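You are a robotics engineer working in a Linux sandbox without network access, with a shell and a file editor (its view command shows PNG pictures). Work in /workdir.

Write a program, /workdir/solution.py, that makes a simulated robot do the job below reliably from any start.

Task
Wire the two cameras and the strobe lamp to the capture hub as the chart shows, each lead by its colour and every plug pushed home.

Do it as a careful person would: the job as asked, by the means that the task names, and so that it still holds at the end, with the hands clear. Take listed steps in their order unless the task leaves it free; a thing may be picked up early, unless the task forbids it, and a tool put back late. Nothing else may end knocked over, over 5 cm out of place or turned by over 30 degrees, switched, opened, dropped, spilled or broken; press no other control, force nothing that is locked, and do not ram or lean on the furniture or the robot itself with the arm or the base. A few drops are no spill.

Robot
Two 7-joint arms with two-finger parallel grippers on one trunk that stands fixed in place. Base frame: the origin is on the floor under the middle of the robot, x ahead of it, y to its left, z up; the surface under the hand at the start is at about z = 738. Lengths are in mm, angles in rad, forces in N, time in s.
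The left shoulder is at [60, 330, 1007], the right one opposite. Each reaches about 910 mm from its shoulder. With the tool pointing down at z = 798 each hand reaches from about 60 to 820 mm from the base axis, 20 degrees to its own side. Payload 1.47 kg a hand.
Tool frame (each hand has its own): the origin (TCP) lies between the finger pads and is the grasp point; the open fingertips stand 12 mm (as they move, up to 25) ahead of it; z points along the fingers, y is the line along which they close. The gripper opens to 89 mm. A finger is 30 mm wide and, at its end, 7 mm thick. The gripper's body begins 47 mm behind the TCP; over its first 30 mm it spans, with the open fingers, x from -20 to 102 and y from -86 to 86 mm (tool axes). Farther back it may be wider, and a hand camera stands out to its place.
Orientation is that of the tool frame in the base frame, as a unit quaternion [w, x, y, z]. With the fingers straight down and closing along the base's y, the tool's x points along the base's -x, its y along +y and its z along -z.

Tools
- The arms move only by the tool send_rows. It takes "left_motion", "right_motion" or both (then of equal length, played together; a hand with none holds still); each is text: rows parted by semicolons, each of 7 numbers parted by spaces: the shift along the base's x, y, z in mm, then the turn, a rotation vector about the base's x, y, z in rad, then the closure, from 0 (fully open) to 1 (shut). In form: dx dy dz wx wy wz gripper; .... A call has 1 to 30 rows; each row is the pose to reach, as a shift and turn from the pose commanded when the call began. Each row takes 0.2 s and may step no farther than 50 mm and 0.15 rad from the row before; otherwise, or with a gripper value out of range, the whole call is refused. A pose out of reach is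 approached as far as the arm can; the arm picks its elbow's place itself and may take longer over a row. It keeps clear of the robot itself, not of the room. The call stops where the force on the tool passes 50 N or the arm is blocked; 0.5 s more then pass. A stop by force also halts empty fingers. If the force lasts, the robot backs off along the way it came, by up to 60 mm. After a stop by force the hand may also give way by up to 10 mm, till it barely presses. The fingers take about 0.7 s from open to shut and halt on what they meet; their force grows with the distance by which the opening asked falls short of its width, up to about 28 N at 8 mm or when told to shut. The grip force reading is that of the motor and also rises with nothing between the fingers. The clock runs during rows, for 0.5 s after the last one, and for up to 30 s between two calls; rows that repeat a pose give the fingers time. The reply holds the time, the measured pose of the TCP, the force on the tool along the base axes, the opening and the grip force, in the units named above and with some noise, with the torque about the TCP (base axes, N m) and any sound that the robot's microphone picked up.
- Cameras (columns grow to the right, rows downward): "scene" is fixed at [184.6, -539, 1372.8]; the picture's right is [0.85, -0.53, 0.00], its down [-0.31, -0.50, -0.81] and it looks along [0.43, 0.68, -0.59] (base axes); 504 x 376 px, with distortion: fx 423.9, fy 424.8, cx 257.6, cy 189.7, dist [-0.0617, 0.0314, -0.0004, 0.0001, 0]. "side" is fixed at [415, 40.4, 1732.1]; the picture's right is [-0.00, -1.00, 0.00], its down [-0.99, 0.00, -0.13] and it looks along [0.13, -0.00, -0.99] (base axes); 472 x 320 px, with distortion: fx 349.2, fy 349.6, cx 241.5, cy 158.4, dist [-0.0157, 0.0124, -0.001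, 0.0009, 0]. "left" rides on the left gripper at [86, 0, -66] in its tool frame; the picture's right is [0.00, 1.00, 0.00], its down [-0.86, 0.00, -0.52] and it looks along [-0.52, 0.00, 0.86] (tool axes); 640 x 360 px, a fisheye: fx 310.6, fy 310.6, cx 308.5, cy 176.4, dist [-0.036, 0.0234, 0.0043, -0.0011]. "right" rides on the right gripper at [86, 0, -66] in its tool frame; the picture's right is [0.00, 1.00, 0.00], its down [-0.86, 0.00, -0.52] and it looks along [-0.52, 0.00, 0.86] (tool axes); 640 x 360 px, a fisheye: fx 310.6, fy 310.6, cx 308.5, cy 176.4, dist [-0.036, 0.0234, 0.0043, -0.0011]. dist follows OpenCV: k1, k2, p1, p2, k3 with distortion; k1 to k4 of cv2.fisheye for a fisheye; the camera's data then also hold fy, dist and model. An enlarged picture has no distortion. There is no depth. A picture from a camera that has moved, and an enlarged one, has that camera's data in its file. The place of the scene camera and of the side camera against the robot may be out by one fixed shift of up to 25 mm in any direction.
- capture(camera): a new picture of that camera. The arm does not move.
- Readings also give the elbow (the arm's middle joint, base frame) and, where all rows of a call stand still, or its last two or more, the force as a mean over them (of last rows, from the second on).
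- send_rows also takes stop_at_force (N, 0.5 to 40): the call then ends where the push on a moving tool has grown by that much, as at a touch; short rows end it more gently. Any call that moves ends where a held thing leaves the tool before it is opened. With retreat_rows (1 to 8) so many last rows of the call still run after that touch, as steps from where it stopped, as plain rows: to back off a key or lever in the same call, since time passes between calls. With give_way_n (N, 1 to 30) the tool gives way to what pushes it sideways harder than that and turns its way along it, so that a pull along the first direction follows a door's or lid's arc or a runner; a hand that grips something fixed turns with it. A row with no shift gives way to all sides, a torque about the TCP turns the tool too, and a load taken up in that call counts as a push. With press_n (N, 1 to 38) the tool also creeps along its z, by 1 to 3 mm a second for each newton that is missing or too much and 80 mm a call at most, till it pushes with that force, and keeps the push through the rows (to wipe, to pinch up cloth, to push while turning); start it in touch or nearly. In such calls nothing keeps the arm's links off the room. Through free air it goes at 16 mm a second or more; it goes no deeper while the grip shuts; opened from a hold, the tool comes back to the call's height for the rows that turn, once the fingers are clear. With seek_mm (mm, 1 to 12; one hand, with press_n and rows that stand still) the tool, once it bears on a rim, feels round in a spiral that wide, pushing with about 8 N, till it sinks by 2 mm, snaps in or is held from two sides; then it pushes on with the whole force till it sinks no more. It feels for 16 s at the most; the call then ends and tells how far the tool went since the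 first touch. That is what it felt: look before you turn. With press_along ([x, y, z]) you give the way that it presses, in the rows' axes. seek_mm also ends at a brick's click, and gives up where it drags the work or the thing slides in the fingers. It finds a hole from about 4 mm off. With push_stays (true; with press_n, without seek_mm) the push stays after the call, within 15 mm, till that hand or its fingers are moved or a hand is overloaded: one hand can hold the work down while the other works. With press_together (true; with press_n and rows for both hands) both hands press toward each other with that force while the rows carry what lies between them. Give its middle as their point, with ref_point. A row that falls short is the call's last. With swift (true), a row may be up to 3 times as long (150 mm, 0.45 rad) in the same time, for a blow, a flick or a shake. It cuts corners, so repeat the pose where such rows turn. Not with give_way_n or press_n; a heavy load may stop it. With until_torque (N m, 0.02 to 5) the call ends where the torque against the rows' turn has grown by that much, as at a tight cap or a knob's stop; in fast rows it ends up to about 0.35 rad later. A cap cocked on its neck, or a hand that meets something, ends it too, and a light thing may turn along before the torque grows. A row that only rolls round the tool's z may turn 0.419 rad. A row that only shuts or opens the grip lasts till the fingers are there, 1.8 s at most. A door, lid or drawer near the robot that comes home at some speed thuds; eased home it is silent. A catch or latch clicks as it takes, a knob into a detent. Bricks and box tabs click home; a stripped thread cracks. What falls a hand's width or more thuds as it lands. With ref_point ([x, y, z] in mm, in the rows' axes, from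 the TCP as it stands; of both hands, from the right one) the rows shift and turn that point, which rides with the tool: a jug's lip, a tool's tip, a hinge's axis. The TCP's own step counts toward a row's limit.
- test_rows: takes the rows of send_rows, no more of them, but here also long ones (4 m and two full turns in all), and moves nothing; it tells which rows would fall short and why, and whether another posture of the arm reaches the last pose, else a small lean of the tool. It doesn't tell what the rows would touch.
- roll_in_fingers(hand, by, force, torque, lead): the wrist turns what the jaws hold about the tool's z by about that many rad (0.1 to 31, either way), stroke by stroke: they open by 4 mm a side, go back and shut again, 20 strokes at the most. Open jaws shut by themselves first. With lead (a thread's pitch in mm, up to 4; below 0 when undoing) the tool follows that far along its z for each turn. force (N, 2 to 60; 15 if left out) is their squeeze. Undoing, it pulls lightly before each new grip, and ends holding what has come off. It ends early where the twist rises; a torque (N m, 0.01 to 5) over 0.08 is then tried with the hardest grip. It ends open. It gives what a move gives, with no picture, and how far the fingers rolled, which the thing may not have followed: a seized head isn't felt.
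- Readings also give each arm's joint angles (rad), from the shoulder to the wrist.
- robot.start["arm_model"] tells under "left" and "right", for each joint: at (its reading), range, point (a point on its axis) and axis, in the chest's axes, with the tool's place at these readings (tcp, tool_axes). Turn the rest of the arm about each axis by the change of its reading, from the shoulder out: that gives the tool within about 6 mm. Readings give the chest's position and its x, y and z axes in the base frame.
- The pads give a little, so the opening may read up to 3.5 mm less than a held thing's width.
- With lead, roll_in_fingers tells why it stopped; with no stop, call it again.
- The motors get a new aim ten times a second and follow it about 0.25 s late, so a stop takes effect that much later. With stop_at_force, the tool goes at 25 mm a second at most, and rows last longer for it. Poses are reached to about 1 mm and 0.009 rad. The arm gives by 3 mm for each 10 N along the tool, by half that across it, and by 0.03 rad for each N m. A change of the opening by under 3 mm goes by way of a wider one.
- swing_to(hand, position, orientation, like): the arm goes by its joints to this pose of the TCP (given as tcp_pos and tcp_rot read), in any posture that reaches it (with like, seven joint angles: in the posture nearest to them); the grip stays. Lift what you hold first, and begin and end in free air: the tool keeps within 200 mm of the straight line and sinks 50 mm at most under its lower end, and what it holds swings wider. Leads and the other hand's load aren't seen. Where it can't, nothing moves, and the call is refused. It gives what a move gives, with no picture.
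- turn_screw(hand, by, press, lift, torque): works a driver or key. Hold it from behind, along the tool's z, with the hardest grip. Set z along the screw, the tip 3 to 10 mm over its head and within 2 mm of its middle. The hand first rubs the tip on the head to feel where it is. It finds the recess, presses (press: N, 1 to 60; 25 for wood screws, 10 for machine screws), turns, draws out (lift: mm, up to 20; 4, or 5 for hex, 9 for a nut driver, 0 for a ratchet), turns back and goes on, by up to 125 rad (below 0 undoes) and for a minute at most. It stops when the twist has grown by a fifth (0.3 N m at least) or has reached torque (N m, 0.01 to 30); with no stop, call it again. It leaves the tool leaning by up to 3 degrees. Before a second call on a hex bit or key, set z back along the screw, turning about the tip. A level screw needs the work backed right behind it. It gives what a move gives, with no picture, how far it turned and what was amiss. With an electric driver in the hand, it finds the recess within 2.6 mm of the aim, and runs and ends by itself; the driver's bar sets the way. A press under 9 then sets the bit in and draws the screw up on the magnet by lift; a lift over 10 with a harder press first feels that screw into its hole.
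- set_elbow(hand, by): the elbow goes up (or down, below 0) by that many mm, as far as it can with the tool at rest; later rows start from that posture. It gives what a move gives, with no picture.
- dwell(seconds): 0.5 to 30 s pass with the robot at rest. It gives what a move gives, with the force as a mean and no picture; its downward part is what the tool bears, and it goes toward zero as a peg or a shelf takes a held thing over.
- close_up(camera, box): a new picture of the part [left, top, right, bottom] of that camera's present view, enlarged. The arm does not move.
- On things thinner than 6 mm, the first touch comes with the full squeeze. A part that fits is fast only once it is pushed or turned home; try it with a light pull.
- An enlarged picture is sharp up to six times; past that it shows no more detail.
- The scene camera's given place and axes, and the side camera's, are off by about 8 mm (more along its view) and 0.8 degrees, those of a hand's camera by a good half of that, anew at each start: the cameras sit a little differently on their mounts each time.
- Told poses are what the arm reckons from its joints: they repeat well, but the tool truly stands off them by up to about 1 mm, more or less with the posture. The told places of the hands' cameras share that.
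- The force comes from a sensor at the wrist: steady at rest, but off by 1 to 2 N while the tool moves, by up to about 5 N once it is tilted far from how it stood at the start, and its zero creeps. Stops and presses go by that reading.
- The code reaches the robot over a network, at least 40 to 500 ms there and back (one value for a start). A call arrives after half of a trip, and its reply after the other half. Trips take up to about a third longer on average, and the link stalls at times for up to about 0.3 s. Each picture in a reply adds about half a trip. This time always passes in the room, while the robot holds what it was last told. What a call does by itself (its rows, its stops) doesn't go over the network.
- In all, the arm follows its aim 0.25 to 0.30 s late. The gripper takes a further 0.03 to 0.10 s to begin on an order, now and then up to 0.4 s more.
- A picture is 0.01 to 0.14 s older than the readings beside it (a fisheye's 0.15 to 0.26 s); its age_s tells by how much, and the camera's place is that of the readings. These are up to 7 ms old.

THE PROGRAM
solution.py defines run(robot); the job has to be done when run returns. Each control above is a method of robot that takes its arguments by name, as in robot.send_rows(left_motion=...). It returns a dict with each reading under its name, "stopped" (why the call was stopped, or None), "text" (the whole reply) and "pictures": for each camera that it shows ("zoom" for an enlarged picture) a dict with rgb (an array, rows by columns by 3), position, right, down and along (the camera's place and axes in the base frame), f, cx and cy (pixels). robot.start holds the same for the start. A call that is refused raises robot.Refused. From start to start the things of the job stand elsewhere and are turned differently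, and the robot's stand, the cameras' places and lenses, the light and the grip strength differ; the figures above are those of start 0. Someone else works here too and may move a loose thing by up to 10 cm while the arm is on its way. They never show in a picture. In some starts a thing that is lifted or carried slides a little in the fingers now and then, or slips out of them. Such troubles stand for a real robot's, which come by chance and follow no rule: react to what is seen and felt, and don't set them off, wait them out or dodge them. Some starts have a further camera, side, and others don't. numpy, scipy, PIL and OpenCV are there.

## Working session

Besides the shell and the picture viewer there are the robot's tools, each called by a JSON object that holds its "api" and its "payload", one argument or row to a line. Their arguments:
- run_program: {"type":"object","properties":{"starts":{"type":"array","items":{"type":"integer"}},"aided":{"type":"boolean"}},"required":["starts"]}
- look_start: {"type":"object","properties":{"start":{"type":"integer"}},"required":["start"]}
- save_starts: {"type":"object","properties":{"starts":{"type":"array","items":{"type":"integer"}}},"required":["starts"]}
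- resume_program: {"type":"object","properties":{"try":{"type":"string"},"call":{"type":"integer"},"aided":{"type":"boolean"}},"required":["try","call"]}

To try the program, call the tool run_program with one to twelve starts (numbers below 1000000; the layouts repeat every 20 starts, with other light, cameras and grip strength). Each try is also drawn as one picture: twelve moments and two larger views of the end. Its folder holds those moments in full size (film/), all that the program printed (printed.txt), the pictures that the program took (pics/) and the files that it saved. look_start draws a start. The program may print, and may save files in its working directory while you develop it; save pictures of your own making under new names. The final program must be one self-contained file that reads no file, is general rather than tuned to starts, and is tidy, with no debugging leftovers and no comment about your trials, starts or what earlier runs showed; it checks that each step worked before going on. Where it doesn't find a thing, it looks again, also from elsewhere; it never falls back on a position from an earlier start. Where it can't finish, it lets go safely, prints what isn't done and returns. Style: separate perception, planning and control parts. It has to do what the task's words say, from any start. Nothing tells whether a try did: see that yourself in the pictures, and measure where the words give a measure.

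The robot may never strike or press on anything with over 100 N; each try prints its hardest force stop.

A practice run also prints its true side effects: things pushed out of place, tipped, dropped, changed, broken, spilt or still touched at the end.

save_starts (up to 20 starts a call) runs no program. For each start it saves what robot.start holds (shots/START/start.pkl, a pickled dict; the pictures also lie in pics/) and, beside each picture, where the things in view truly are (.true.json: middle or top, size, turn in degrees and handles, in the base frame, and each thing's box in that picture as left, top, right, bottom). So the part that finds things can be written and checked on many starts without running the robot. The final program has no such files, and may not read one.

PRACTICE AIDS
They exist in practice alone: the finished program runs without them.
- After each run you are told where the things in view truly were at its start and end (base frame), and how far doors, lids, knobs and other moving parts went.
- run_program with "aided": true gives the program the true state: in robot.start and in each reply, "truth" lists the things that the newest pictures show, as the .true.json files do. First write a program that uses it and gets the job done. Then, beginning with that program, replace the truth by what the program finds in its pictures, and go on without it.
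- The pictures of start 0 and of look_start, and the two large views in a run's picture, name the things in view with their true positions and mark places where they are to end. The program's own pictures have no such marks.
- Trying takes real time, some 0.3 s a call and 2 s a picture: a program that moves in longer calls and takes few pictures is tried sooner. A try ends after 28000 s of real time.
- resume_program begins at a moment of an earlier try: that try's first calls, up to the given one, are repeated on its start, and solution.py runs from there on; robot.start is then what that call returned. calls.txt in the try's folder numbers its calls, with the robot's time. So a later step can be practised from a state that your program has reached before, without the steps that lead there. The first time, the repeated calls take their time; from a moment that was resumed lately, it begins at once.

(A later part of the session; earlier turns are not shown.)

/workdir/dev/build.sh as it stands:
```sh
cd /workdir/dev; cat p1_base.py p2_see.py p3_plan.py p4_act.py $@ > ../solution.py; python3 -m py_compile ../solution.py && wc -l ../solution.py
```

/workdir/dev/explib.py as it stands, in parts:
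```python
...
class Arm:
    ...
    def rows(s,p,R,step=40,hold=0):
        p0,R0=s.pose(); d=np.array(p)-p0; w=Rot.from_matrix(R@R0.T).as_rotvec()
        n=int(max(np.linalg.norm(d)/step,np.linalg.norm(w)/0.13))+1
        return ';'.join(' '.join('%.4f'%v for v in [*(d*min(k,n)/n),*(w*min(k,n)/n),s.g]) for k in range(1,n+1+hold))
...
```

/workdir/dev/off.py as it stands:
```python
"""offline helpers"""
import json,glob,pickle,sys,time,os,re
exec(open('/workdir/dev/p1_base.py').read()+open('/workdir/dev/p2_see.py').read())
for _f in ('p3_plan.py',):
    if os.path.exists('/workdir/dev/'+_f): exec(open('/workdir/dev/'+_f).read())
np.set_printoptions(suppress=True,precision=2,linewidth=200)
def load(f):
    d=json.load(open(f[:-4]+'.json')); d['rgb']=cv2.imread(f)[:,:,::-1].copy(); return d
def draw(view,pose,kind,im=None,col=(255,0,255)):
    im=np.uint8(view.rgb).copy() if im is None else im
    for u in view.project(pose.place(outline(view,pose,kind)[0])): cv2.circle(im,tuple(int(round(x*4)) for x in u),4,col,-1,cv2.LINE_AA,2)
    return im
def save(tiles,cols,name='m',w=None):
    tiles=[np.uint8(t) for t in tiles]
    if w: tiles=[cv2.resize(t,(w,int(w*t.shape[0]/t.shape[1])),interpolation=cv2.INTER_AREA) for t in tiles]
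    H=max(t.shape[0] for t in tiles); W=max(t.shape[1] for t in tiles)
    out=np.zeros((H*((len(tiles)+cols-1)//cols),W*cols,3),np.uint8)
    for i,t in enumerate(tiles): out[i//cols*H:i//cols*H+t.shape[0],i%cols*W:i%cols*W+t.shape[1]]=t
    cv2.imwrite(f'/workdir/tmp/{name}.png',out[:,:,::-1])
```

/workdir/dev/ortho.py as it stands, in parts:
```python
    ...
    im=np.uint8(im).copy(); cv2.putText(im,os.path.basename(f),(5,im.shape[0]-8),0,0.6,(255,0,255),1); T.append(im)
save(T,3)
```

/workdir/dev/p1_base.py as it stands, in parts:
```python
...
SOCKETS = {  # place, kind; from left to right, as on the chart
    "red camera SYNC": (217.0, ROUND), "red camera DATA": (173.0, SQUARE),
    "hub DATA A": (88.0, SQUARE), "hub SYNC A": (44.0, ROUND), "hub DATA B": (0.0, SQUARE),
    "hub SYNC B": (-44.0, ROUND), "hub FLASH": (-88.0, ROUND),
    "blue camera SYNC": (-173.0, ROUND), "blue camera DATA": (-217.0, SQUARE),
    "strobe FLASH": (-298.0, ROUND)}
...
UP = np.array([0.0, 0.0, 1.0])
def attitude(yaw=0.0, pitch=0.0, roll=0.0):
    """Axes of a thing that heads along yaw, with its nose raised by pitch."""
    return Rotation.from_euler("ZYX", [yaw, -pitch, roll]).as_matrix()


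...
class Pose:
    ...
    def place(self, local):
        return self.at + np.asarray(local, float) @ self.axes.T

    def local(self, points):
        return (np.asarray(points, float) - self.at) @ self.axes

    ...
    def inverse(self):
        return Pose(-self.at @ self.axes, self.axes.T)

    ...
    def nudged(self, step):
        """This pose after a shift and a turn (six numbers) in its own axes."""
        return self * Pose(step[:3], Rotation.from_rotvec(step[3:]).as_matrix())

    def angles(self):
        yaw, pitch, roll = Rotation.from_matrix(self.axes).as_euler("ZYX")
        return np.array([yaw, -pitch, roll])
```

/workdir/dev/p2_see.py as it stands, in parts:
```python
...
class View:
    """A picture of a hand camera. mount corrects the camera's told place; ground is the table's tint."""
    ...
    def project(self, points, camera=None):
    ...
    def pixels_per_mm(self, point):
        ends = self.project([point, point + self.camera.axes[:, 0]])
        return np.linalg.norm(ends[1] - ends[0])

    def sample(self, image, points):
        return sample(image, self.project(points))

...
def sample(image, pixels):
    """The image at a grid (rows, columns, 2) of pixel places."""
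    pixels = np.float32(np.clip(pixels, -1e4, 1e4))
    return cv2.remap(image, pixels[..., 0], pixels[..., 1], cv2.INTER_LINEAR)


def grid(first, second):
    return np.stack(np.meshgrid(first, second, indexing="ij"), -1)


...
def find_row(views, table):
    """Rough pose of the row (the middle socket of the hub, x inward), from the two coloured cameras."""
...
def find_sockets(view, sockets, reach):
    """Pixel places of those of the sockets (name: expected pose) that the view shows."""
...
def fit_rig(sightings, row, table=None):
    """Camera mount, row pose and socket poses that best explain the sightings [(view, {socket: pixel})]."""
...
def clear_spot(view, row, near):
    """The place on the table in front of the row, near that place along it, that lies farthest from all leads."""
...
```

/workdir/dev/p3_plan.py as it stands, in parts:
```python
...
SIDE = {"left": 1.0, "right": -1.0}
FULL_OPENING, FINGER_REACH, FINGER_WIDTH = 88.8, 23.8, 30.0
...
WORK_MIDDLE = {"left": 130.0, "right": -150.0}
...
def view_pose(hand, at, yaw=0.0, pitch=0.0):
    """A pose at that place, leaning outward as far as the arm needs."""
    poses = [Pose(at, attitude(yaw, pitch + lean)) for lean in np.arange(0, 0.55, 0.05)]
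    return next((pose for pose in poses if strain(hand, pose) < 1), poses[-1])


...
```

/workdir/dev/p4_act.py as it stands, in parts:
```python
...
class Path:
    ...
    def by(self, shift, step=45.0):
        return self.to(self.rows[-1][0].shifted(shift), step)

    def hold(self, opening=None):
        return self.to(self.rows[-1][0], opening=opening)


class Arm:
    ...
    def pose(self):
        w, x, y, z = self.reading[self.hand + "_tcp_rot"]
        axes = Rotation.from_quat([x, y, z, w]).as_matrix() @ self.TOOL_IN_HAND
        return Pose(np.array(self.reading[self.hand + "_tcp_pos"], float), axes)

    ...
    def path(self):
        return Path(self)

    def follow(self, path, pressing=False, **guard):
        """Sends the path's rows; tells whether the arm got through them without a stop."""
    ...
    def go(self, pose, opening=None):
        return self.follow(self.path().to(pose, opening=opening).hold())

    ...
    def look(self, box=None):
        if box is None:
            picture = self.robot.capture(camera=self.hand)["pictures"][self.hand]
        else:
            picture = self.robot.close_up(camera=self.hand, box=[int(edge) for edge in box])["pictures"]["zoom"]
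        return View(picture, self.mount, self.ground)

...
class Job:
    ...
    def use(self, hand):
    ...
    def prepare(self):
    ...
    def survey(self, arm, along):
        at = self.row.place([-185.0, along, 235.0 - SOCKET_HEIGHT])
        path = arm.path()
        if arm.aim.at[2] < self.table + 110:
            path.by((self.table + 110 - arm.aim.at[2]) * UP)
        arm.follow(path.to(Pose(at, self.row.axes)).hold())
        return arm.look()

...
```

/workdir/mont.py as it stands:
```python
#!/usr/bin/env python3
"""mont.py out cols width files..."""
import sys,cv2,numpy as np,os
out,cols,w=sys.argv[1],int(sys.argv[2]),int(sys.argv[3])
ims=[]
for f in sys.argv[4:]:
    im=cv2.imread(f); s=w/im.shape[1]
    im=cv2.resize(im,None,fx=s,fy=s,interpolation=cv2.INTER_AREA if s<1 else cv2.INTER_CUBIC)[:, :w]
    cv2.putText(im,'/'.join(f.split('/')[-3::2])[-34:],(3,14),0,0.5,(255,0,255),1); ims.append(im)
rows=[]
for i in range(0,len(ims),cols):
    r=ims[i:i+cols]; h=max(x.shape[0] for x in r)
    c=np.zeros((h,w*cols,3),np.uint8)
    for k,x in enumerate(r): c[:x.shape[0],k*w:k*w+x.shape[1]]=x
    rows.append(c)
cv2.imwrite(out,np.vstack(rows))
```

```bash
cd /workdir/dev; cat > x1.py <<'E'


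def run(robot):
    import time
    np.set_printoptions(suppress=True, precision=2)
    job = Job(robot)
    job.prepare()
    for hand, arm in job.arms.items():
        job.rows[hand] = job.row
        job.use(hand)
        middle = WORK_MIDDLE[hand] + 30 * SIDE[hand]
        spot = clear_spot(job.survey(arm, middle), job.row, middle)
        spot[2] = 739.7
        above = view_pose(hand, spot + 60 * UP)
        arm.go(above, 88.8)
        print("open", arm.width, arm.pose.at)
        arm.look([140, 40, 460, 360])
        arm.follow(arm.path().hold(0.0))
        print("shut", arm.width, arm.pose.at)
        arm.look([230, 150, 390, 310])
        arm.follow(arm.path().by(-30 * UP).by(-8 * UP, 2).hold().hold(), pressing=True)
        print("touch", hand, arm.pose.at, arm.pose.angles(), arm.force, arm.aim.at)
        arm.follow(arm.path().by(80 * UP).hold(FULL_OPENING))
        row = job.row
        for back, up, yaw, pitch in ((50, 55, 0.5, 0.1), (50, 55, 0, 0.45), (50, 55, -0.5, 0.1), (50, 55, 0, 0), (120, 55, 0, 0), (100, 130, 0, 0)):
            arm.go(view_pose(hand, row.place([-back, middle, up]), yaw, pitch))
            view = arm.look([170, 80, 450, 360])
        arm.follow(arm.path().by(40 * UP))
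E
sh build.sh x1.py
```

```text
741 ../solution.py
```

{"api": "run_program", "payload": {
  "starts": [1,3,7,12]
}}

```text
start 1: the program ran to its end; ended at 47 s after 44 calls; force stops 0; side effects: none; picture: runs/008_start1/film.png
truly, at the start (base frame, mm): red lead middle [347.0, 143.0, 743.0]; red plug middle [447.0, 157.0, 747.0], turned -97.0 degrees; red plug middle [441.0, 106.0, 747.0], turned -97.0 degrees; green lead middle [387.0, 276.0, 743.0]; green plug middle [486.0, 304.0, 747.0], turned -88.0 degrees; green plug middle [488.0, 252.0, 747.0], turned -88.0 degrees; blue lead middle [409.0, 71.0, 743.0]; blue plug middle [510.0, 87.0, 747.0], turned -99.0 degrees; blue plug middle [503.0, 36.0, 747.0], turned -99.0 degrees; orange lead middle [354.0, -206.0, 743.0]; orange plug middle [449.0, -166.0, 747.0], turned -82.0 degrees; orange plug middle [456.0, -218.0, 747.0], turned -82.0 degrees; yellow lead middle [380.0, -56.0, 743.0]; yellow plug middle [480.0, -37.0, 747.0], turned -94.0 degrees; yellow plug middle [476.0, -89.0, 747.0], turned -94.0 degrees; marker block middle [464.0, 455.0, 752.0], turned -96.0 degrees
truly, at the end (base frame, mm): red lead middle [347.0, 143.0, 743.0]; red plug middle [447.0, 157.0, 747.0], turned -97.0 degrees; red plug middle [441.0, 106.0, 747.0], turned -97.0 degrees; green lead middle [387.0, 276.0, 743.0]; green plug middle [486.0, 304.0, 747.0], turned -88.0 degrees; green plug middle [488.0, 252.0, 747.0], turned -88.0 degrees; blue lead middle [409.0, 71.0, 743.0]; blue plug middle [510.0, 87.0, 747.0], turned -99.0 degrees; blue plug middle [503.0, 36.0, 747.0], turned -99.0 degrees; orange lead middle [354.0, -206.0, 743.0]; orange plug middle [449.0, -166.0,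 747.0], turned -82.0 degrees; orange plug middle [456.0, -218.0, 747.0], turned -82.0 degrees; yellow lead middle [380.0, -56.0, 743.0]; yellow plug middle [480.0, -37.0, 747.0], turned -94.0 degrees; yellow plug middle [476.0, -89.0, 747.0], turned -94.0 degrees; marker block middle [464.0, 455.0, 752.0], turned -96.0 degrees
open 88.8 [437.7 211.8 799.3]
shut 0.0 [437.5 211.7 799.3]
touch left [437.6 211.7 764.5] [ 0. -0.  0.] [-3.1  0.6  9.4] [437.35 211.96 761.59]
open 88.8 [ 397.  -124.4  799.1]
shut 0.0 [ 396.9 -124.4  799.1]
touch right [ 397.  -124.4  764.8] [0. 0. 0.] [-3.8 -2.   9.6] [ 397.18 -124.08  761.53]

start 3: the program ran to its end; ended at 55 s after 44 calls; force stops 0; side effects: none; picture: runs/008_start3/film.png
truly, at the start (base frame, mm): red lead middle [492.0, 138.0, 743.0]; red plug middle [591.0, 156.0, 747.0], turned -95.0 degrees; red plug middle [587.0, 104.0, 747.0], turned -95.0 degrees; green lead middle [553.0, 316.0, 743.0]; green plug middle [654.0, 295.0, 747.0], turned -116.0 degrees; green plug middle [631.0, 248.0, 747.0], turned -116.0 degrees; blue lead middle [548.0, 19.0, 743.0]; blue plug middle [640.0, 60.0, 747.0], turned -81.0 degrees; blue plug middle [648.0, 9.0, 747.0], turned -81.0 degrees; orange lead middle [550.0, -198.0, 743.0]; orange plug middle [653.0, -191.0, 747.0], turned -101.0 degrees; orange plug middle [643.0, -242.0, 747.0], turned -101.0 degrees; yellow lead middle [537.0, -104.0, 747.0]; yellow plug middle [633.0, -79.0, 747.0], turned 112.0 degrees; yellow plug middle [621.0, -126.0, 748.0], turned 65.0 degrees
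truly, at the end (base frame, mm): red lead middle [492.0, 138.0, 743.0]; red plug middle [591.0, 156.0, 747.0], turned -95.0 degrees; red plug middle [587.0, 104.0, 747.0], turned -95.0 degrees; green lead middle [553.0, 316.0, 743.0]; green plug middle [654.0, 295.0, 747.0], turned -116.0 degrees; green plug middle [631.0, 248.0, 747.0], turned -116.0 degrees; blue lead middle [548.0, 19.0, 743.0]; blue plug middle [640.0, 60.0, 747.0], turned -81.0 degrees; blue plug middle [648.0, 9.0, 747.0], turned -81.0 degrees; orange lead middle [550.0, -198.0, 743.0]; orange plug middle [653.0, -191.0, 747.0], turned -101.0 degrees; orange plug middle [643.0, -242.0, 747.0], turned -101.0 degrees; yellow lead middle [537.0, -104.0, 747.0]; yellow plug middle [633.0, -79.0, 747.0], turned 112.0 degrees; yellow plug middle [621.0, -126.0, 748.0], turned 65.0 degrees; marker block middle [559.0, 555.0, 752.0], turned -6.0 degrees
open 88.9 [534.5 236.8 799.2]
shut 0.0 [534.4 236.8 799.3]
touch left [534.7 237.1 764.6] [ 0. -0.  0.] [-2.7  0.8  6.7] [534.37 236.81 761.58]
open 88.9 [576.1 -60.2 799.5]
shut 0.0 [577.  -58.8 799.8]
touch right [577.  -59.2 764.6] [ 0. -0.  0.] [-0.3 -0.7  4.4] [576.41 -59.26 761.69]

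start 7: the program ran to its end; ended at 50 s after 45 calls; force stops 0; side effects: none; picture: runs/008_start7/film.png
truly, at the start (base frame, mm): red lead middle [390.0, 23.0, 743.0]; red plug middle [490.0, 36.0, 747.0], turned -98.0 degrees; red plug middle [483.0, -16.0, 747.0], turned -98.0 degrees; green lead middle [370.0, 127.0, 743.0]; green plug middle [472.0, 142.0, 747.0], turned -97.0 degrees; green plug middle [466.0, 90.0, 747.0], turned -97.0 degrees; blue lead middle [351.0, -105.0, 743.0]; blue plug middle [447.0, -75.0, 747.0], turned -87.0 degrees; blue plug middle [450.0, -126.0, 747.0], turned -87.0 degrees; orange lead middle [391.0, -326.0, 743.0]; orange plug middle [490.0, -298.0, 747.0], turned -89.0 degrees; orange plug middle [491.0, -350.0, 747.0], turned -89.0 degrees; yellow lead middle [325.0, -214.0, 743.0]; yellow plug middle [422.0, -185.0, 747.0], turned -88.0 degrees; yellow plug middle [424.0, -236.0, 747.0], turned -88.0 degrees; marker block middle [464.0, 305.0, 752.0], turned -96.0 degrees
truly, at the end (base frame, mm): red lead middle [390.0, 23.0, 743.0]; red plug middle [490.0, 36.0, 747.0], turned -98.0 degrees; red plug middle [483.0, -16.0, 747.0], turned -98.0 degrees; green lead middle [370.0, 127.0, 743.0]; green plug middle [472.0, 142.0, 747.0], turned -97.0 degrees; green plug middle [466.0, 90.0, 747.0], turned -97.0 degrees; blue lead middle [351.0, -105.0, 743.0]; blue plug middle [447.0, -75.0, 747.0], turned -87.0 degrees; blue plug middle [450.0, -126.0, 747.0], turned -87.0 degrees; orange lead middle [391.0, -326.0, 743.0]; orange plug middle [490.0, -298.0, 747.0], turned -89.0 degrees; orange plug middle [491.0, -350.0, 747.0], turned -89.0 degrees; yellow lead middle [325.0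, -214.0, 743.0]; yellow plug middle [422.0, -185.0, 747.0], turned -88.0 degrees; yellow plug middle [424.0, -236.0, 747.0], turned -88.0 degrees; marker block middle [409.0, 405.0, 752.0], turned -6.0 degrees
open 89.0 [522.8 181.  799.2]
shut 0.0 [522.7 180.8 799.7]
touch left [522.9 180.5 764.3] [ 0. -0.  0.] [-3.2  1.2  6.9] [522.88 180.81 761.64]
open 89.0 [ 491.8 -249.1  799.1]
shut 0.0 [ 492.2 -249.6  799. ]
touch right [ 492.8 -249.1  764.6] [ 0. -0. -0.] [-3.3 -0.2  7.5] [ 492.67 -249.27  761.52]

start 12: the program ran to its end; ended at 50 s after 44 calls; force stops 0; side effects: none; picture: runs/008_start12/film.png
truly, at the start (base frame, mm): red lead middle [452.0, 85.0, 747.0]; red plug middle [541.0, 99.0, 748.0], turned 107.0 degrees; red plug middle [540.0, 49.0, 747.0], turned 61.0 degrees; green lead middle [492.0, 196.0, 743.0]; green plug middle [593.0, 215.0, 747.0], turned -94.0 degrees; green plug middle [589.0, 163.0, 747.0], turned -94.0 degrees; blue lead middle [509.0, -45.0, 743.0]; blue plug middle [608.0, -22.0, 747.0], turned -87.0 degrees; blue plug middle [605.0, -72.0, 747.0], turned -92.0 degrees; orange lead middle [485.0, -240.0, 744.0]; orange plug middle [586.0, -265.0, 748.0], turned -118.0 degrees; orange plug middle [560.0, -311.0, 747.0], turned -119.0 degrees; yellow lead middle [508.0, -170.0, 743.0]; yellow plug middle [593.0, -116.0, 747.0], turned -72.0 degrees; yellow plug middle [609.0, -165.0, 747.0], turned -72.0 degrees; marker block middle [564.0, 355.0, 752.0], turned -96.0 degrees
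truly, at the end (base frame, mm): red lead middle [452.0, 85.0, 747.0]; red plug middle [541.0, 99.0, 748.0], turned 107.0 degrees; red plug middle [540.0, 49.0, 747.0], turned 61.0 degrees; green lead middle [492.0, 196.0, 743.0]; green plug middle [593.0, 215.0, 747.0], turned -94.0 degrees; green plug middle [589.0, 163.0, 747.0], turned -94.0 degrees; blue lead middle [509.0, -45.0, 743.0]; blue plug middle [608.0, -22.0, 747.0], turned -87.0 degrees; blue plug middle [605.0, -72.0, 747.0], turned -92.0 degrees; orange lead middle [485.0, -240.0, 744.0]; orange plug middle [586.0, -265.0, 748.0], turned -118.0 degrees; orange plug middle [560.0, -311.0, 747.0], turned -119.0 degrees; yellow lead middle [508.0, -170.0, 743.0]; yellow plug middle [593.0, -116.0, 747.0], turned -72.0 degrees; yellow plug middle [609.0, -165.0, 747.0], turned -72.0 degrees; marker block middle [509.0, 455.0, 752.0], turned -6.0 degrees
open 88.8 [601.3 106.6 799.1]
shut 0.0 [601.2 106.4 799.6]
touch left [601.2 105.9 764.4] [ 0. -0.  0.] [-2.9  1.   5.9] [601.16 106.31 761.61]
open 88.8 [ 597.  -213.8  799.7]
shut 0.0 [ 596.8 -214.   799.7]
touch right [ 597.2 -214.3  764.1] [ 0.  0. -0.] [-1.9 -0.7  4.7] [ 597.06 -213.8   761.7 ]
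```

```bash
cd /workdir; ls runs; cat runs/008*/printed.txt runs/009*/printed.txt runs/01*/printed.txt; ls runs/008*/pics | grep png
```

```text
002_start1
003_start0
004_start0
005_start0
006_start0
007_start10
008_start1
008_start12
008_start3
008_start7
open 88.8 [437.7 211.8 799.3]
shut 0.0 [437.5 211.7 799.3]
touch left [437.6 211.7 764.5] [ 0. -0.  0.] [-3.1  0.6  9.4] [437.35 211.96 761.59]
open 88.8 [ 397.  -124.4  799.1]
shut 0.0 [ 396.9 -124.4  799.1]
touch right [ 397.  -124.4  764.8] [0. 0. 0.] [-3.8 -2.   9.6] [ 397.18 -124.08  761.53]
open 88.8 [601.3 106.6 799.1]
shut 0.0 [601.2 106.4 799.6]
touch left [601.2 105.9 764.4] [ 0. -0.  0.] [-2.9  1.   5.9] [601.16 106.31 761.61]
open 88.8 [ 597.  -213.8  799.7]
shut 0.0 [ 596.8 -214.   799.7]
touch right [ 597.2 -214.3  764.1] [ 0.  0. -0.] [-1.9 -0.7  4.7] [ 597.06 -213.8   761.7 ]
open 88.9 [534.5 236.8 799.2]
shut 0.0 [534.4 236.8 799.3]
touch left [534.7 237.1 764.6] [ 0. -0.  0.] [-2.7  0.8  6.7] [534.37 236.81 761.58]
open 88.9 [576.1 -60.2 799.5]
shut 0.0 [577.  -58.8 799.8]
touch right [577.  -59.2 764.6] [ 0. -0.  0.] [-0.3 -0.7  4.4] [576.41 -59.26 761.69]
open 89.0 [522.8 181.  799.2]
shut 0.0 [522.7 180.8 799.7]
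touch left [522.9 180.5 764.3] [ 0. -0.  0.] [-3.2  1.2  6.9] [522.88 180.81 761.64]
open 89.0 [ 491.8 -249.1  799.1]
shut 0.0 [ 492.2 -249.6  799. ]
touch right [ 492.8 -249.1  764.6] [ 0. -0. -0.] [-3.3 -0.2  7.5] [ 492.67 -249.27  761.52]
000_left.png
000_right.png
000_scene.png
000_side.png
003_left.png
006_zoom.png
008_zoom.png
013_zoom.png
015_zoom.png
018_zoom.png
020_zoom.png
022_zoom.png
024_zoom.png
029_right.png
032_zoom.png
034_zoom.png
039_zoom.png
041_zoom.png
044_zoom.png
046_zoom.png
048_zoom.png
050_zoom.png
000_left.png
000_right.png
000_scene.png
000_side.png
003_left.png
006_zoom.png
008_zoom.png
013_zoom.png
015_zoom.png
018_zoom.png
020_zoom.png
022_zoom.png
025_zoom.png
030_right.png
032_zoom.png
034_zoom.png
039_zoom.png
042_zoom.png
044_zoom.png
046_zoom.png
049_zoom.png
051_zoom.png
000_left.png
000_right.png
000_scene.png
000_side.png
004_left.png
006_zoom.png
008_zoom.png
013_zoom.png
016_zoom.png
018_zoom.png
020_zoom.png
023_zoom.png
025_zoom.png
030_right.png
033_zoom.png
035_zoom.png
040_zoom.png
043_zoom.png
045_zoom.png
047_zoom.png
050_zoom.png
052_zoom.png
000_left.png
000_right.png
000_scene.png
000_side.png
005_left.png
007_zoom.png
010_zoom.png
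015_zoom.png
017_zoom.png
019_zoom.png
022_zoom.png
024_zoom.png
026_zoom.png
031_right.png
033_zoom.png
036_zoom.png
041_zoom.png
043_zoom.png
045_zoom.png
048_zoom.png
050_zoom.png
052_zoom.pngcat: 'runs/009*/printed.txt': No such file or directory
cat: 'runs/01*/printed.txt': No such file or directory
```

```bash
cd /workdir; python3 - <<'E'
import glob,subprocess
fs=[]
for s in (1,3,7,12):
    z=sorted(glob.glob(f'runs/008_start{s}/pics/*_zoom.png')); fs+=[z[0],z[1],z[8],z[9]]
subprocess.run(['python3','mont.py','tmp/m.png','4','440',*fs])
E
```

```text
(no output)
```

View /workdir/tmp/m.png

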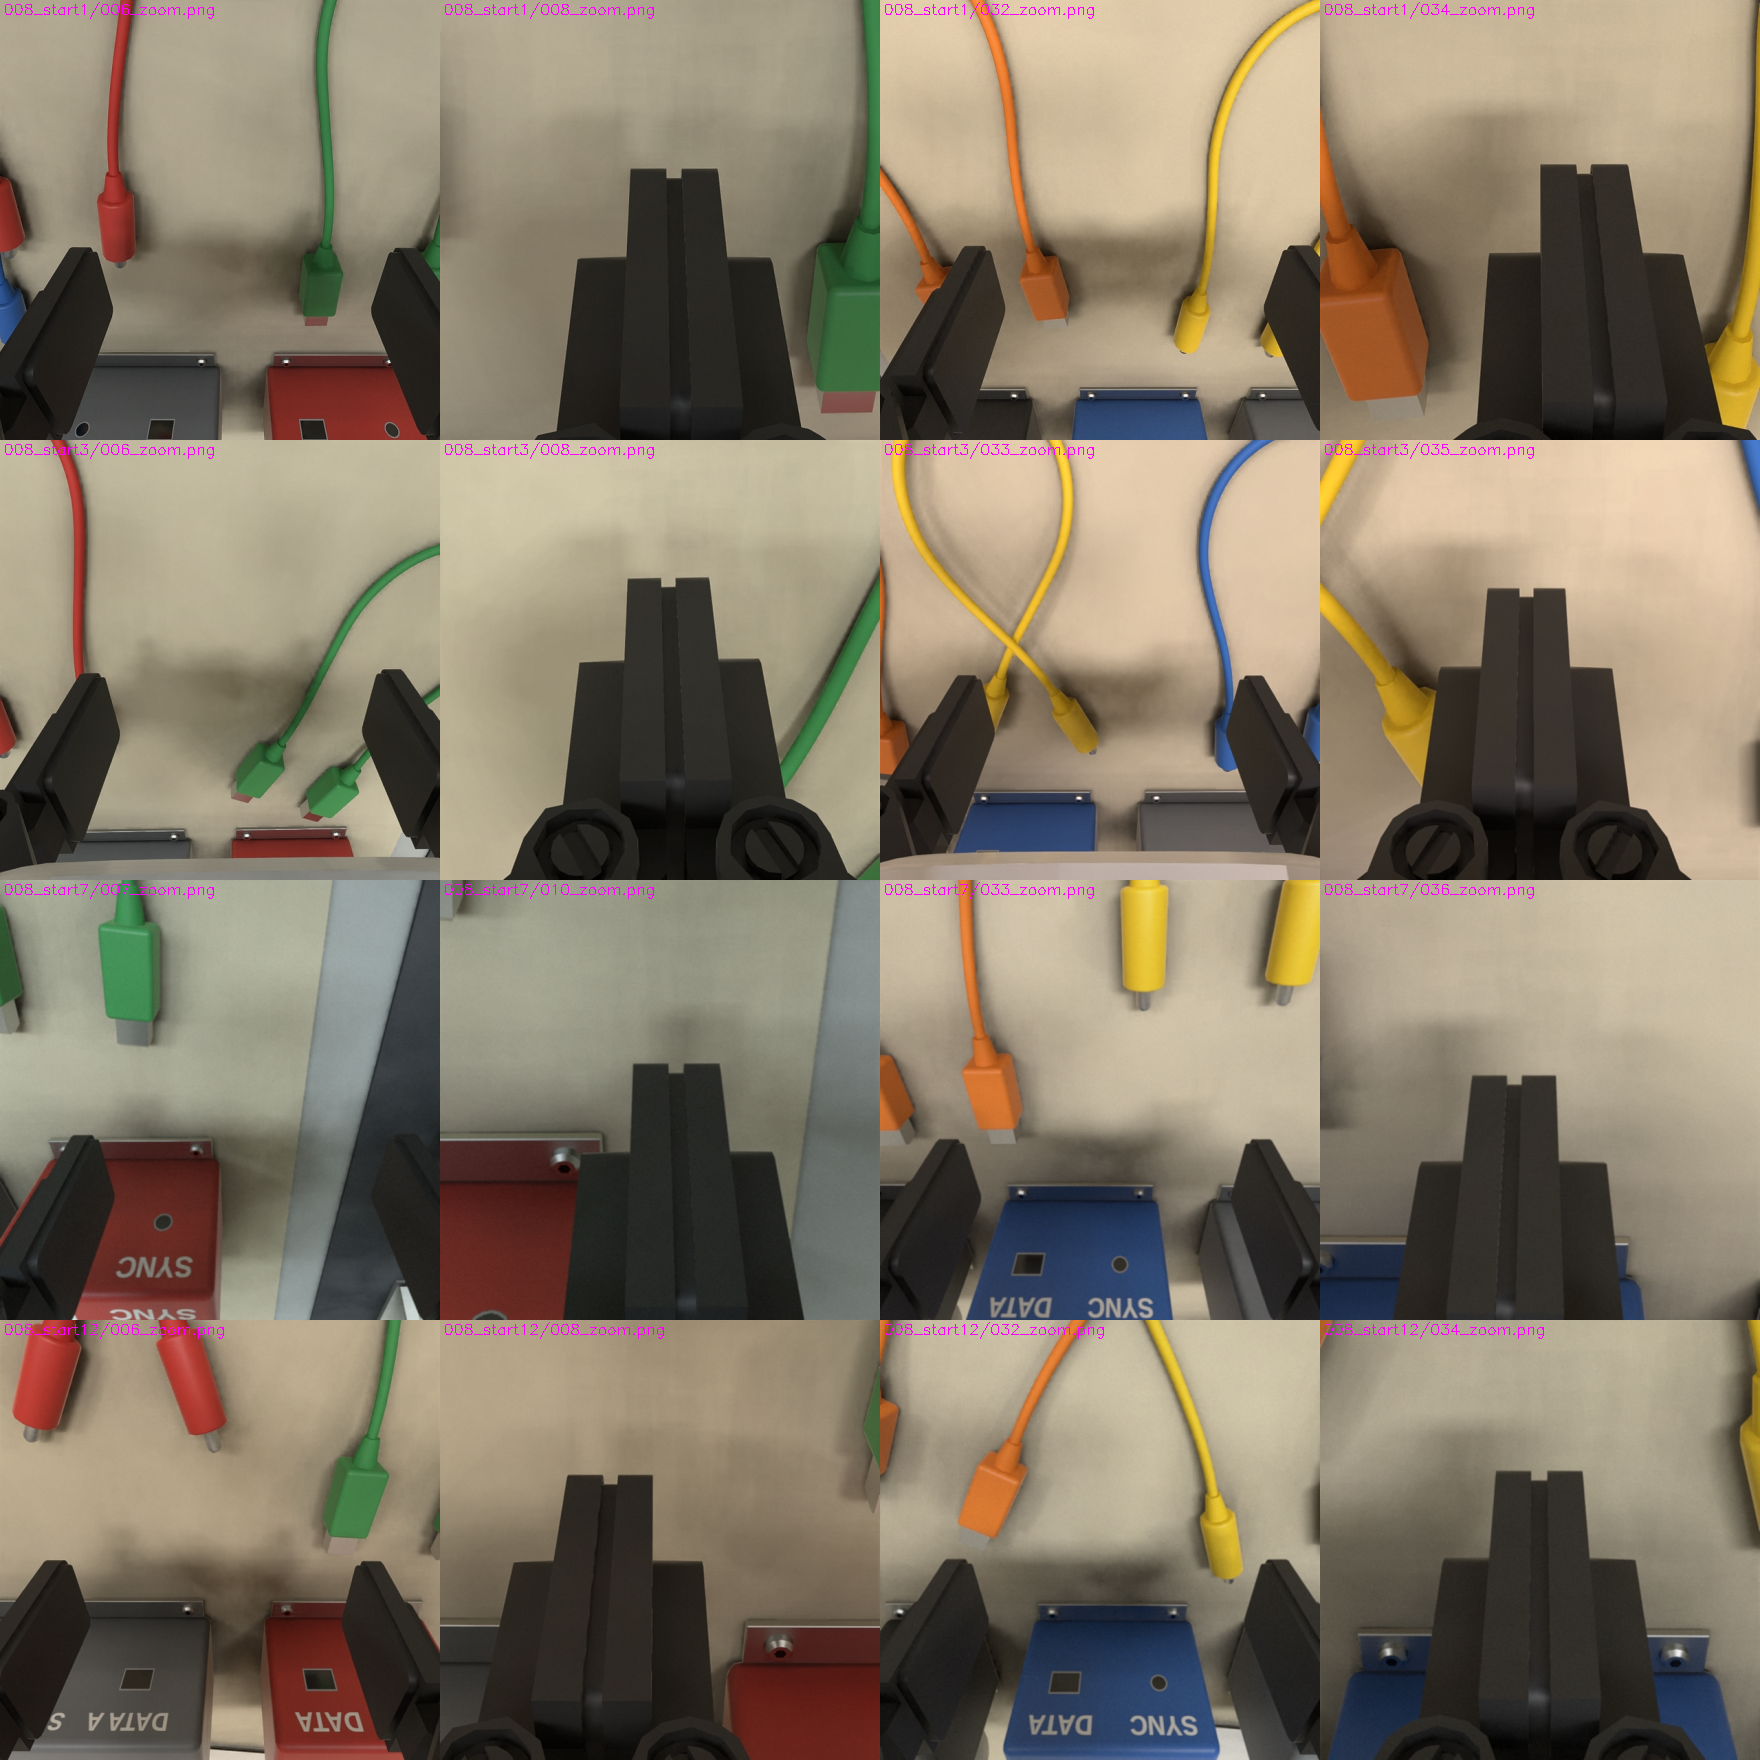

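```bash
cd /workdir/dev; cat > t9.py <<'E'
from off import *
NOM=Pose(np.array([-86.,0,66]),Rotation.from_matrix(np.array([[0,1,0],[0.857,0,0.515],[0.515,0,-0.857]]).T).as_matrix())
def corners(view,hand,pts,reach=5.0):
    out=[]
    light=cv2.GaussianBlur(view.rgb.max(-1),(0,0),0.7)
    for p in pts:
        sg=np.sign(p[1]); span=np.arange(-reach-2,reach+2.01,0.05)
        u=view.project(hand.place(p)); sc=view.pixels_per_mm(hand.place(p))
        patch=sample(light,u+grid(span,span*sg)[...,::-1]*sc)   # rows down, columns outward
        n=30
        k=np.zeros((2*n,2*n),np.float32); k[n:,:n]=-1/n**2; k[:n,:n]=.5/n**2; k[n:,n:]=.5/n**2
        # both edges must be there
        k1=np.zeros_like(k); k1[n:n+8,:n]=-1; k1[n-8:n,:n]=1
        k2=k1.T[::-1,::-1].copy()
        L=np.log(patch+20)
        a=cv2.matchTemplate(L,k1/(8*n),cv2.TM_CCORR); b=cv2.matchTemplate(L,k2/(8*n),cv2.TM_CCORR)
        a2=cv2.matchTemplate(patch,k1/(8*n),cv2.TM_CCORR); b2=cv2.matchTemplate(patch,k2/(8*n),cv2.TM_CCORR)
        s=np.maximum(a2,0)*np.maximum(b2,0)
        i,j=np.unravel_index(s.argmax(),s.shape)
        out.append(u+np.array([(span[j+n]-0.025)*sg,span[i+n]-0.025])*sc)
    return np.array(out)
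D=[];T=[]
PTS=np.array([[-15,7,-24.8],[-15,-7,-24.8],[-15,13.5,-2],[-15,-13.5,-2.]])
for s,face,hub in ((1,568,80),(3,718,80),(7,568,-70),(12,668,-22)):
    z=sorted(glob.glob(f'/workdir/runs/008_start{s}/pics/*_zoom.png'))
    pr=open(f'/workdir/runs/008_start{s}/printed.txt').read()
    tz=[float(x) for x in re.findall(r'touch \w+ \[ *\S+ +\S+ +(\S+?) *\]',pr)]
    st=pickle.load(open(f'/workdir/shots/{s}/start.pkl','rb'))
    row=find_row([View(st['pictures'][h]) for h in('left','right')],739.7)
    sock={n:Pose(row.place([0,p,0]),row.axes) for n,(p,k) in SOCKETS.items()}
    for h in (0,1):
        zz=z[8*h:8*h+8]; v=View(load(zz[1])); hand=v.told*NOM.inverse()
        c=corners(v,hand,PTS); im=np.uint8(v.rgb).copy()
        for u in c: cv2.circle(im,tuple(int(round(x*4)) for x in u),6,(255,0,255),-1,cv2.LINE_AA,2)
        for u in v.project(hand.place(PTS)): cv2.circle(im,tuple(int(round(x*4)) for x in u),6,(0,255,0),-1,cv2.LINE_AA,2)
        T.append(im[150:450,120:520])
        S=[]
        for f in zz[2:]:
            w=View(load(f)); S.append((w,find_sockets(w,sock,15)))
        print(s,h,v.focal,[len(o) for w,o in S],np.linalg.norm(c[0]-c[1])/v.focal[0],np.linalg.norm(c[2]-c[3])/v.focal[0])
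        m,r,_=fit_rig(S,row,tz[h]-24.8); print('  ',m[:3],np.degrees(m[3:]),r.at,np.degrees(r.angles()))
        D.append((v,hand,c,S,row,tz[h]))
pickle.dump([(v.told,v.focal,v.centre,hand,c,[(w.told,w.focal,w.centre,o) for w,o in S],row,t) for v,hand,c,S,row,t in D],open('/workdir/tmp/cal.pkl','wb'))
save(T,4)
E
python3 t9.py
```

```text
1 0 [1127.1 1127.1] [2, 3, 3, 2, 3, 3] 0.11320004422024058 0.25196018889637295
   [-3.98  1.38  4.37] [ 0.01  0.17 -0.09] [567.62  79.98 777.75] [-0.18 -0.    0.  ]
1 1 [1127.1 1127.1] [3, 2, 2, 2, 3, 3] 0.13988632408097815 0.363716975560843
   [-7.46  1.48  5.38] [-0.31  0.07  0.13] [571.13  79.2  778.01] [-0.33 -0.    0.  ]
3 0 [1127.1 1127.1] [2, 1, 1, 1, 2, 2] 0.10577805243217318 0.2687600389562421
   [ 0.2   6.35 -4.32] [ 0.51 -0.29  0.49] [719.25  80.09 777.79] [ 0.24 -0.    0.  ]
3 1 [1127.1 1127.1] [1, 1, 1, 1, 2, 2] 0.10096220160183603 0.25987487411454235
   [ 1.02  1.35 -9.61] [-0.45  0.42  0.14] [717.67  79.81 777.81] [ 0.13 -0.    0.  ]
7 0 [1127.1 1127.1] [2, 3, 3, 2, 3, 3] 0.11232591260464005 0.2785791782653065
   [-2.39 -0.67  3.  ] [-0.08  0.1   0.11] [569.97 -69.64 777.53] [ 0.15 -0.    0.  ]
7 1 [1127.1 1127.1] [3, 2, 2, 2, 2, 4] 0.04414364658781678 0.24247677417895847
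   [ 1.87 -3.59  0.52] [-0.25  0.15  0.28] [571.06 -71.21 777.82] [-0.54 -0.    0.  ]
12 0 [1127.1 1127.1] [1, 2, 4, 2, 3, 4] 0.09368411539524184 0.36797000950759895
   [7.49 2.28 1.34] [-0.36 -0.09 -0.32] [669.95 -19.82 777.61] [ 0.35 -0.    0.  ]
12 1 [1127.1 1127.1] [3, 2, 3, 2, 2, 3] 0.11232591260464023 0.24985341276705553
   [-1.06  3.18  1.52] [-0.34 -0.04  0.05] [668.02 -20.03 777.32] [-0.01 -0.    0.  ]
```

View /workdir/tmp/m.png

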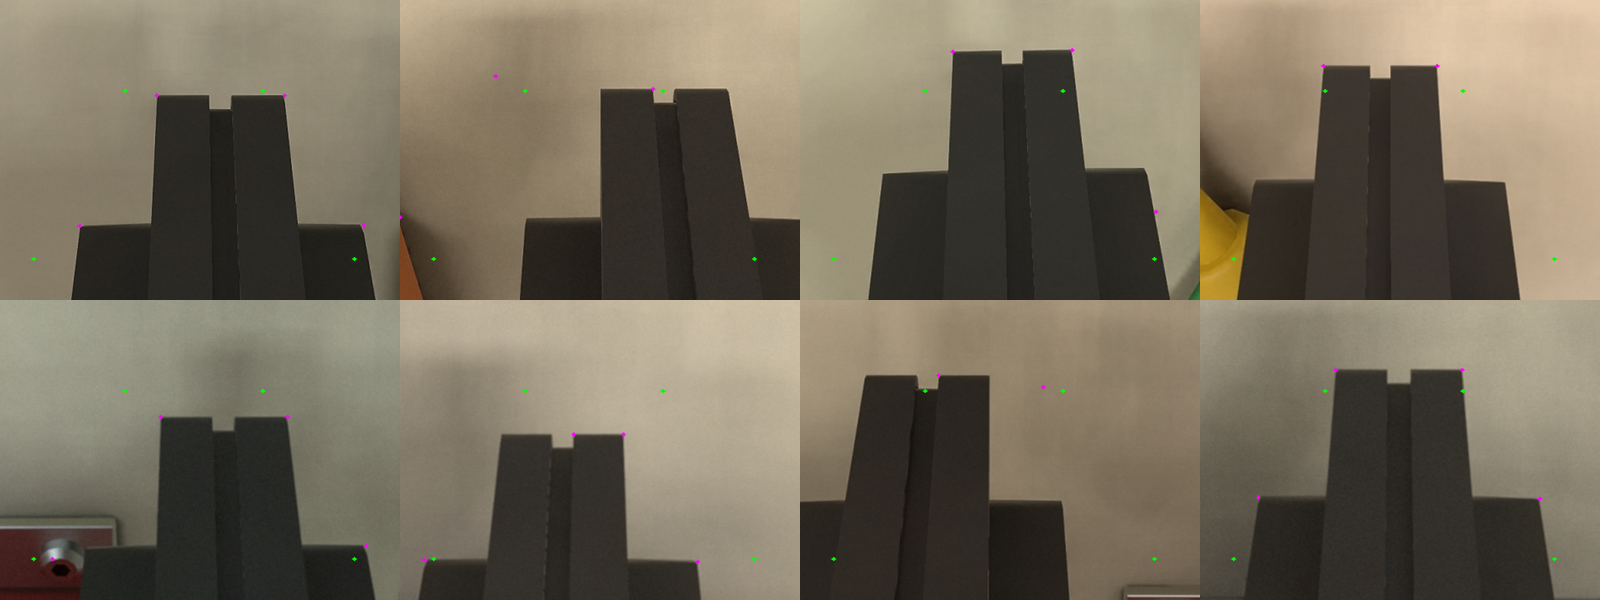

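```bash
cd /workdir/dev; python3 - <<'E'
s=open('t9.py').read()
a=s.index('def corners'); b=s.index('D=[]')
s=s[:a]+'''def corners(view,hand,pts):
    light=cv2.GaussianBlur(view.rgb.max(-1),(0,0),0.7)
    cell,n=0.08,20
    span=np.arange(-175,175)*cell+cell/2
    edge=np.zeros((2*n,2*n),np.float32); edge[n-5:n,:n],edge[n:n+5,:n]=1,-1
    maps=[];places=[]
    for p in pts:
        u=view.project(hand.place(p)); sc=view.pixels_per_mm(hand.place(p))
        patch=sample(light,u+grid(span,span)[...,::-1]*sc)
        ks=[k[:,::int(np.sign(p[1]))].copy() for k in (edge,edge.T[::-1,::-1])]
        a,b=(np.maximum(cv2.matchTemplate(patch,k/(5*n),cv2.TM_CCORR),0) for k in ks)
        maps.append(np.sqrt(a*b)); places.append((u,sc))
    tog=sum(np.sqrt(ndimage.maximum_filter(m,45)) for m in maps)
    pk=np.unravel_index(ndimage.uniform_filter(tog,15).argmax(),tog.shape)
    idx=grid(*[np.arange(len(tog))]*2); near=np.abs(idx-pk).max(-1)<25
    out=[]
    for m,(u,sc) in zip(maps,places):
        ij=np.array(np.unravel_index((m*near).argmax(),m.shape)); print(int((m*near).max()),end=' ')
        out.append(u+(ij[::-1]+n-175)*cell*sc)
    return np.array(out)
'''+s[b:]
s=s.replace('[-15,7,-24.8],[-15,-7,-24.8],[-15,13.5,-2],[-15,-13.5,-2.]','[-15,6.5,-24.8],[-15,-6.5,-24.8],[-15,12.3,-6],[-15,-12.3,-6.]').replace('im[150:450,120:520]','im[150:450,:]').replace('save(T,4)','save(T,3)')
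open('t9.py','w').write(s)
E
python3 t9.py
cat > t10.py <<'E'
from off import *
D=pickle.load(open('/workdir/tmp/cal.pkl','rb'))
def proj(cam,f,c,P): s=cam.local(P); return s[...,:2]/s[...,2:]*f+c
def pts(g): return np.array([[g[0],g[1],-24.8+g[5]],[g[0],-g[1],-24.8+g[5]],[g[2],g[3],g[4]],[g[2],-g[3],g[4]]])
def res1(d,g,x,use=range(6),w=1.0):
    told,f,c,hand,cs,S,row,tz=d; m=x[:6]; r=Pose(row.at+x[6:9],attitude(x[9]))
    out=[m/[5,5,5,.006,.006,.006],(proj(told.nudged(m),f,c,hand.place(pts(g)))-cs).ravel()/0.7,[(r.at[2]-38-(tz-24.8))/0.25,x[9]/0.005]]
    for i in use:
        t,f2,c2,o=S[i]
        if o: out.append((proj(t.nudged(m),f2,c2,r.place([[0,SOCKETS[n][0],0] for n in o]))-list(o.values())).ravel()/(f2[0]*0.002))
    return np.concatenate(out)
def res(x): return np.r_[np.concatenate([res1(d,x[:6],x[6+10*i:16+10*i]) for i,d in enumerate(D)]),x[5]/0.3,(x[0]-x[2])/1.0]
r=least_squares(res,np.r_[-15,6.5,-15,12.3,-6,0,np.zeros(80)],loss='soft_l1',x_scale='jac')
g=r.x[:6]; print(g)
for i,d in enumerate(D):
    x=r.x[6+10*i:16+10*i]; print(x[:3],np.degrees(x[3:6]),d[6].at+x[6:9],np.degrees(x[9]),res1(d,g,x)[6:14]*.7)
    for use in ([3,5],[3,4,5],[4,5],[1,3,5]):
        y=least_squares(lambda y:res1(d,g,y,use),np.zeros(10),loss='soft_l1',x_scale='jac').x; print('     ',use,y[:3]-x[:3],np.degrees(y[3:6]-x[3:6]),y[6:9]-x[6:9],np.degrees(y[9]).round(2))
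E
python3 t10.py
```

```text
78 72 55 70 1 0 [1127.1 1127.1] [2, 3, 3, 2, 3, 3] 0.11363711002804104 0.25192169463745234
   [-3.98  1.38  4.37] [ 0.01  0.17 -0.09] [567.62  79.98 777.75] [-0.18 -0.    0.  ]
97 81 80 64 1 1 [1127.1 1127.1] [3, 2, 2, 2, 3, 3] 0.11363711002804029 0.25273958174522504
   [-7.46  1.48  5.38] [-0.31  0.07  0.13] [571.13  79.2  778.01] [-0.33 -0.    0.  ]
93 89 81 83 3 0 [1127.1 1127.1] [2, 1, 1, 1, 2, 2] 0.10595398316161368 0.23486250020467145
   [ 0.2   6.35 -4.32] [ 0.51 -0.29  0.49] [719.25  80.09 777.79] [ 0.24 -0.    0.  ]
111 80 95 40 3 1 [1127.1 1127.1] [1, 1, 1, 1, 2, 2] 0.10104961476339641 0.22343328947559468
   [ 1.02  1.35 -9.61] [-0.45  0.42  0.14] [717.67  79.81 777.81] [ 0.13 -0.    0.  ]
56 63 50 33 7 0 [1127.1 1127.1] [2, 3, 3, 2, 3, 3] 0.11224067794309885 0.27823508739292646
   [-2.39 -0.67  3.  ] [-0.08  0.1   0.11] [569.97 -69.64 777.53] [ 0.15 -0.    0.  ]
89 58 69 44 7 1 [1127.1 1127.1] [3, 2, 2, 2, 2, 4] 0.10874197298067946 0.24215423699499758
   [ 1.87 -3.59  0.52] [-0.25  0.15  0.28] [571.06 -71.21 777.82] [-0.54 -0.    0.  ]
76 78 66 51 12 0 [1127.1 1127.1] [1, 2, 4, 2, 3, 4] 0.11153919415060023 0.24622804660759218
   [7.49 2.28 1.34] [-0.36 -0.09 -0.32] [669.95 -19.82 777.61] [ 0.35 -0.    0.  ]
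80 55 63 30 12 1 [1127.1 1127.1] [3, 2, 3, 2, 2, 3] 0.11223849944308041 0.2494838132717028
   [-1.06  3.18  1.52] [-0.34 -0.04  0.05] [668.02 -20.03 777.32] [-0.01 -0.    0.  ]
[-13.29   6.32  -5.17  13.54 -15.17   0.02]
[-2.73  1.44  3.91] [ 0.03  0.04 -0.06] [568.32  80.67 777.88] -0.015222159439059843 [-0.12  0.04  0.01 -0.07  0.36  0.68 -0.11 -0.46]
      [3, 5] [-0.08 -0.16 -0.03] [-0.08  0.06  0.06] [ 0.02 -0.1  -0.11] -0.1
      [3, 4, 5] [ 0.02  0.03 -0.02] [0.02 0.01 0.1 ] [-0.26 -0.17 -0.07] -0.13
      [4, 5] [-0.01  0.13 -0.07] [0.07 0.03 0.1 ] [-0.45 -0.13 -0.1 ] -0.11
      [1, 3, 5] [-0.3  -0.14 -0.03] [-0.07  0.16  0.01] [ 0.08  0.25 -0.02] -0.05
[-6.94  1.78  4.16] [-0.14 -0.04 -0.04] [570.18  79.55 778.03] 0.009481786674457832 [ 0.24 -0.17  0.12 -0.27 -0.14 -0.26 -0.2   1.33]
      [3, 5] [-0.33 -0.24 -0.05] [-0.12  0.16 -0.05] [-0.17  0.37 -0.01] 0.11
      [3, 4, 5] [-0.27  0.07 -0.02] [ 0.04  0.14 -0.  ] [-0.41  0.4   0.05] 0.06
      [4, 5] [-0.34  0.32 -0.11] [ 0.17  0.17 -0.03] [-0.88  0.45  0.01] 0.02
      [1, 3, 5] [-0.51 -0.2  -0.02] [-0.11  0.24 -0.1 ] [-0.29  0.65 -0.01] 0.14
[-1.81  5.92 -4.03] [ 0.4  -0.    0.77] [718.94  78.88 777.8 ] 0.04303840263104722 [-0.03  0.13 -0.1   0.15  0.26  0.27 -0.19 -0.77]
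      [3, 5] [-0.04 -0.56  0.01] [-0.27  0.02  0.04] [ 0.92  0.46 -0.01] 0.02
      [3, 4, 5] [ 0.02 -0.31  0.03] [-0.15 -0.02 -0.05] [0.51 0.18 0.03] 0.03
      [4, 5] [ 0.23 -0.76  0.09] [-0.37 -0.11 -0.  ] [ 1.49 -0.01  0.03] 0.01
      [1, 3, 5] [-0.02 -0.57  0.02] [-0.27  0.02  0.05] [ 0.94  0.42 -0.02] 0.02
[ 1.19  2.46 -9.68] [-0.22  0.16 -0.02] [718.05  79.17 777.87] 0.05745535498299457 [ 0.25  0.23  0.15  0.22  0.   -0.78 -0.41  0.17]
      [3, 5] [-0.13  0.03  0.07] [ 0.01  0.05 -0.07] [ 0.31  0.01 -0.06] -0.01
      [3, 4, 5] [-0.11 -0.1   0.03] [-0.05  0.05 -0.02] [ 0.48  0.08 -0.07] -0.01
      [4, 5] [-0.01  0.2  -0.04] [0.09 0.01 0.01] [-0.24 -0.04 -0.08] 0.0
      [1, 3, 5] [-0.14  0.01  0.04] [ 0.    0.05 -0.08] [ 0.43  0.03 -0.01] -0.02
[-3.13 -1.07  4.18] [-0.18  0.19  0.2 ] [568.97 -70.15 777.42] -0.033881687176786385 [ -0.56   0.11  -2.23  -0.17   0.31   2.53  28.8  -10.  ]
      [3, 5] [ 0.49  0.46 -0.  ] [ 0.23 -0.23  0.09] [-0.62 -0.63  0.04] -0.05
      [3, 4, 5] [ 0.32  0.17 -0.36] [ 0.11 -0.18  0.02] [-0.4  -0.5   0.01] -0.05
      [4, 5] [ 0.37  0.15 -0.38] [ 0.11 -0.2   0.05] [-0.36 -0.59  0.01] -0.05
      [1, 3, 5] [ 0.29  0.38 -0.3 ] [ 0.22 -0.16  0.02] [-0.4  -0.4   0.07] -0.01
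[ 3.35 -3.42 -0.52] [-0.13 -0.04 -0.  ] [569.4  -70.23 777.84] 0.038411915069773386 [ 0.27 -0.01 -0.16 -0.04 -0.02 -0.37 -0.01  0.47]
      [3, 5] [-0.81 -0.24  0.03] [-0.12  0.37 -0.13] [0.11 1.29 0.02] 0.1
      [3, 4, 5] [-0.88 -0.07  0.03] [-0.04  0.41 -0.12] [-0.13  1.37  0.05] 0.11
      [4, 5] [-0.67  0.3  -0.12] [ 0.15  0.32 -0.07] [-0.69  0.98 -0.01] 0.02
      [1, 3, 5] [-0.47 -0.21  0.04] [-0.1   0.22 -0.06] [0.17 0.73 0.02] 0.06
[6.85 2.37 1.29] [-0.33 -0.02 -0.12] [669.02 -20.35 777.57] -0.01318463387398868 [-0.46 -0.02  0.34 -0.28 -0.11  1.95  0.17 -0.48]
      [3, 5] [0.29 0.02 0.05] [-0.01 -0.12  0.16] [-0.34 -0.42  0.01] -0.14
      [3, 4, 5] [0.28 0.04 0.07] [ 0.01 -0.13  0.09] [-0.27 -0.48  0.01] -0.09
      [4, 5] [0.42 0.2  0.01] [ 0.09 -0.19  0.13] [-0.56 -0.69 -0.02] -0.08
      [1, 3, 5] [0.17 0.03 0.03] [ 0.01 -0.07  0.1 ] [-0.31 -0.2   0.06] -0.11
[-0.13  2.95  2.64] [-0.43 -0.2  -0.09] [667.23 -19.62 777.21] 0.18356373572550166 [ 0.17  0.25  0.27 -0.   -0.51 -0.85  0.08  0.31]
      [3, 5] [-0.37  0.34  0.15] [ 0.16  0.18 -0.04] [-0.02  0.27  0.08] 0.06
      [3, 4, 5] [-0.26  0.    0.13] [-0.01  0.14 -0.01] [0.58 0.23 0.03] -0.0
      [4, 5] [-0.49  0.21  0.07] [ 0.1   0.24 -0.05] [0.15 0.57 0.01] -0.01
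      [1, 3, 5] [-0.35  0.3   0.12] [ 0.14  0.17 -0.02] [0.02 0.25 0.12] 0.06
```

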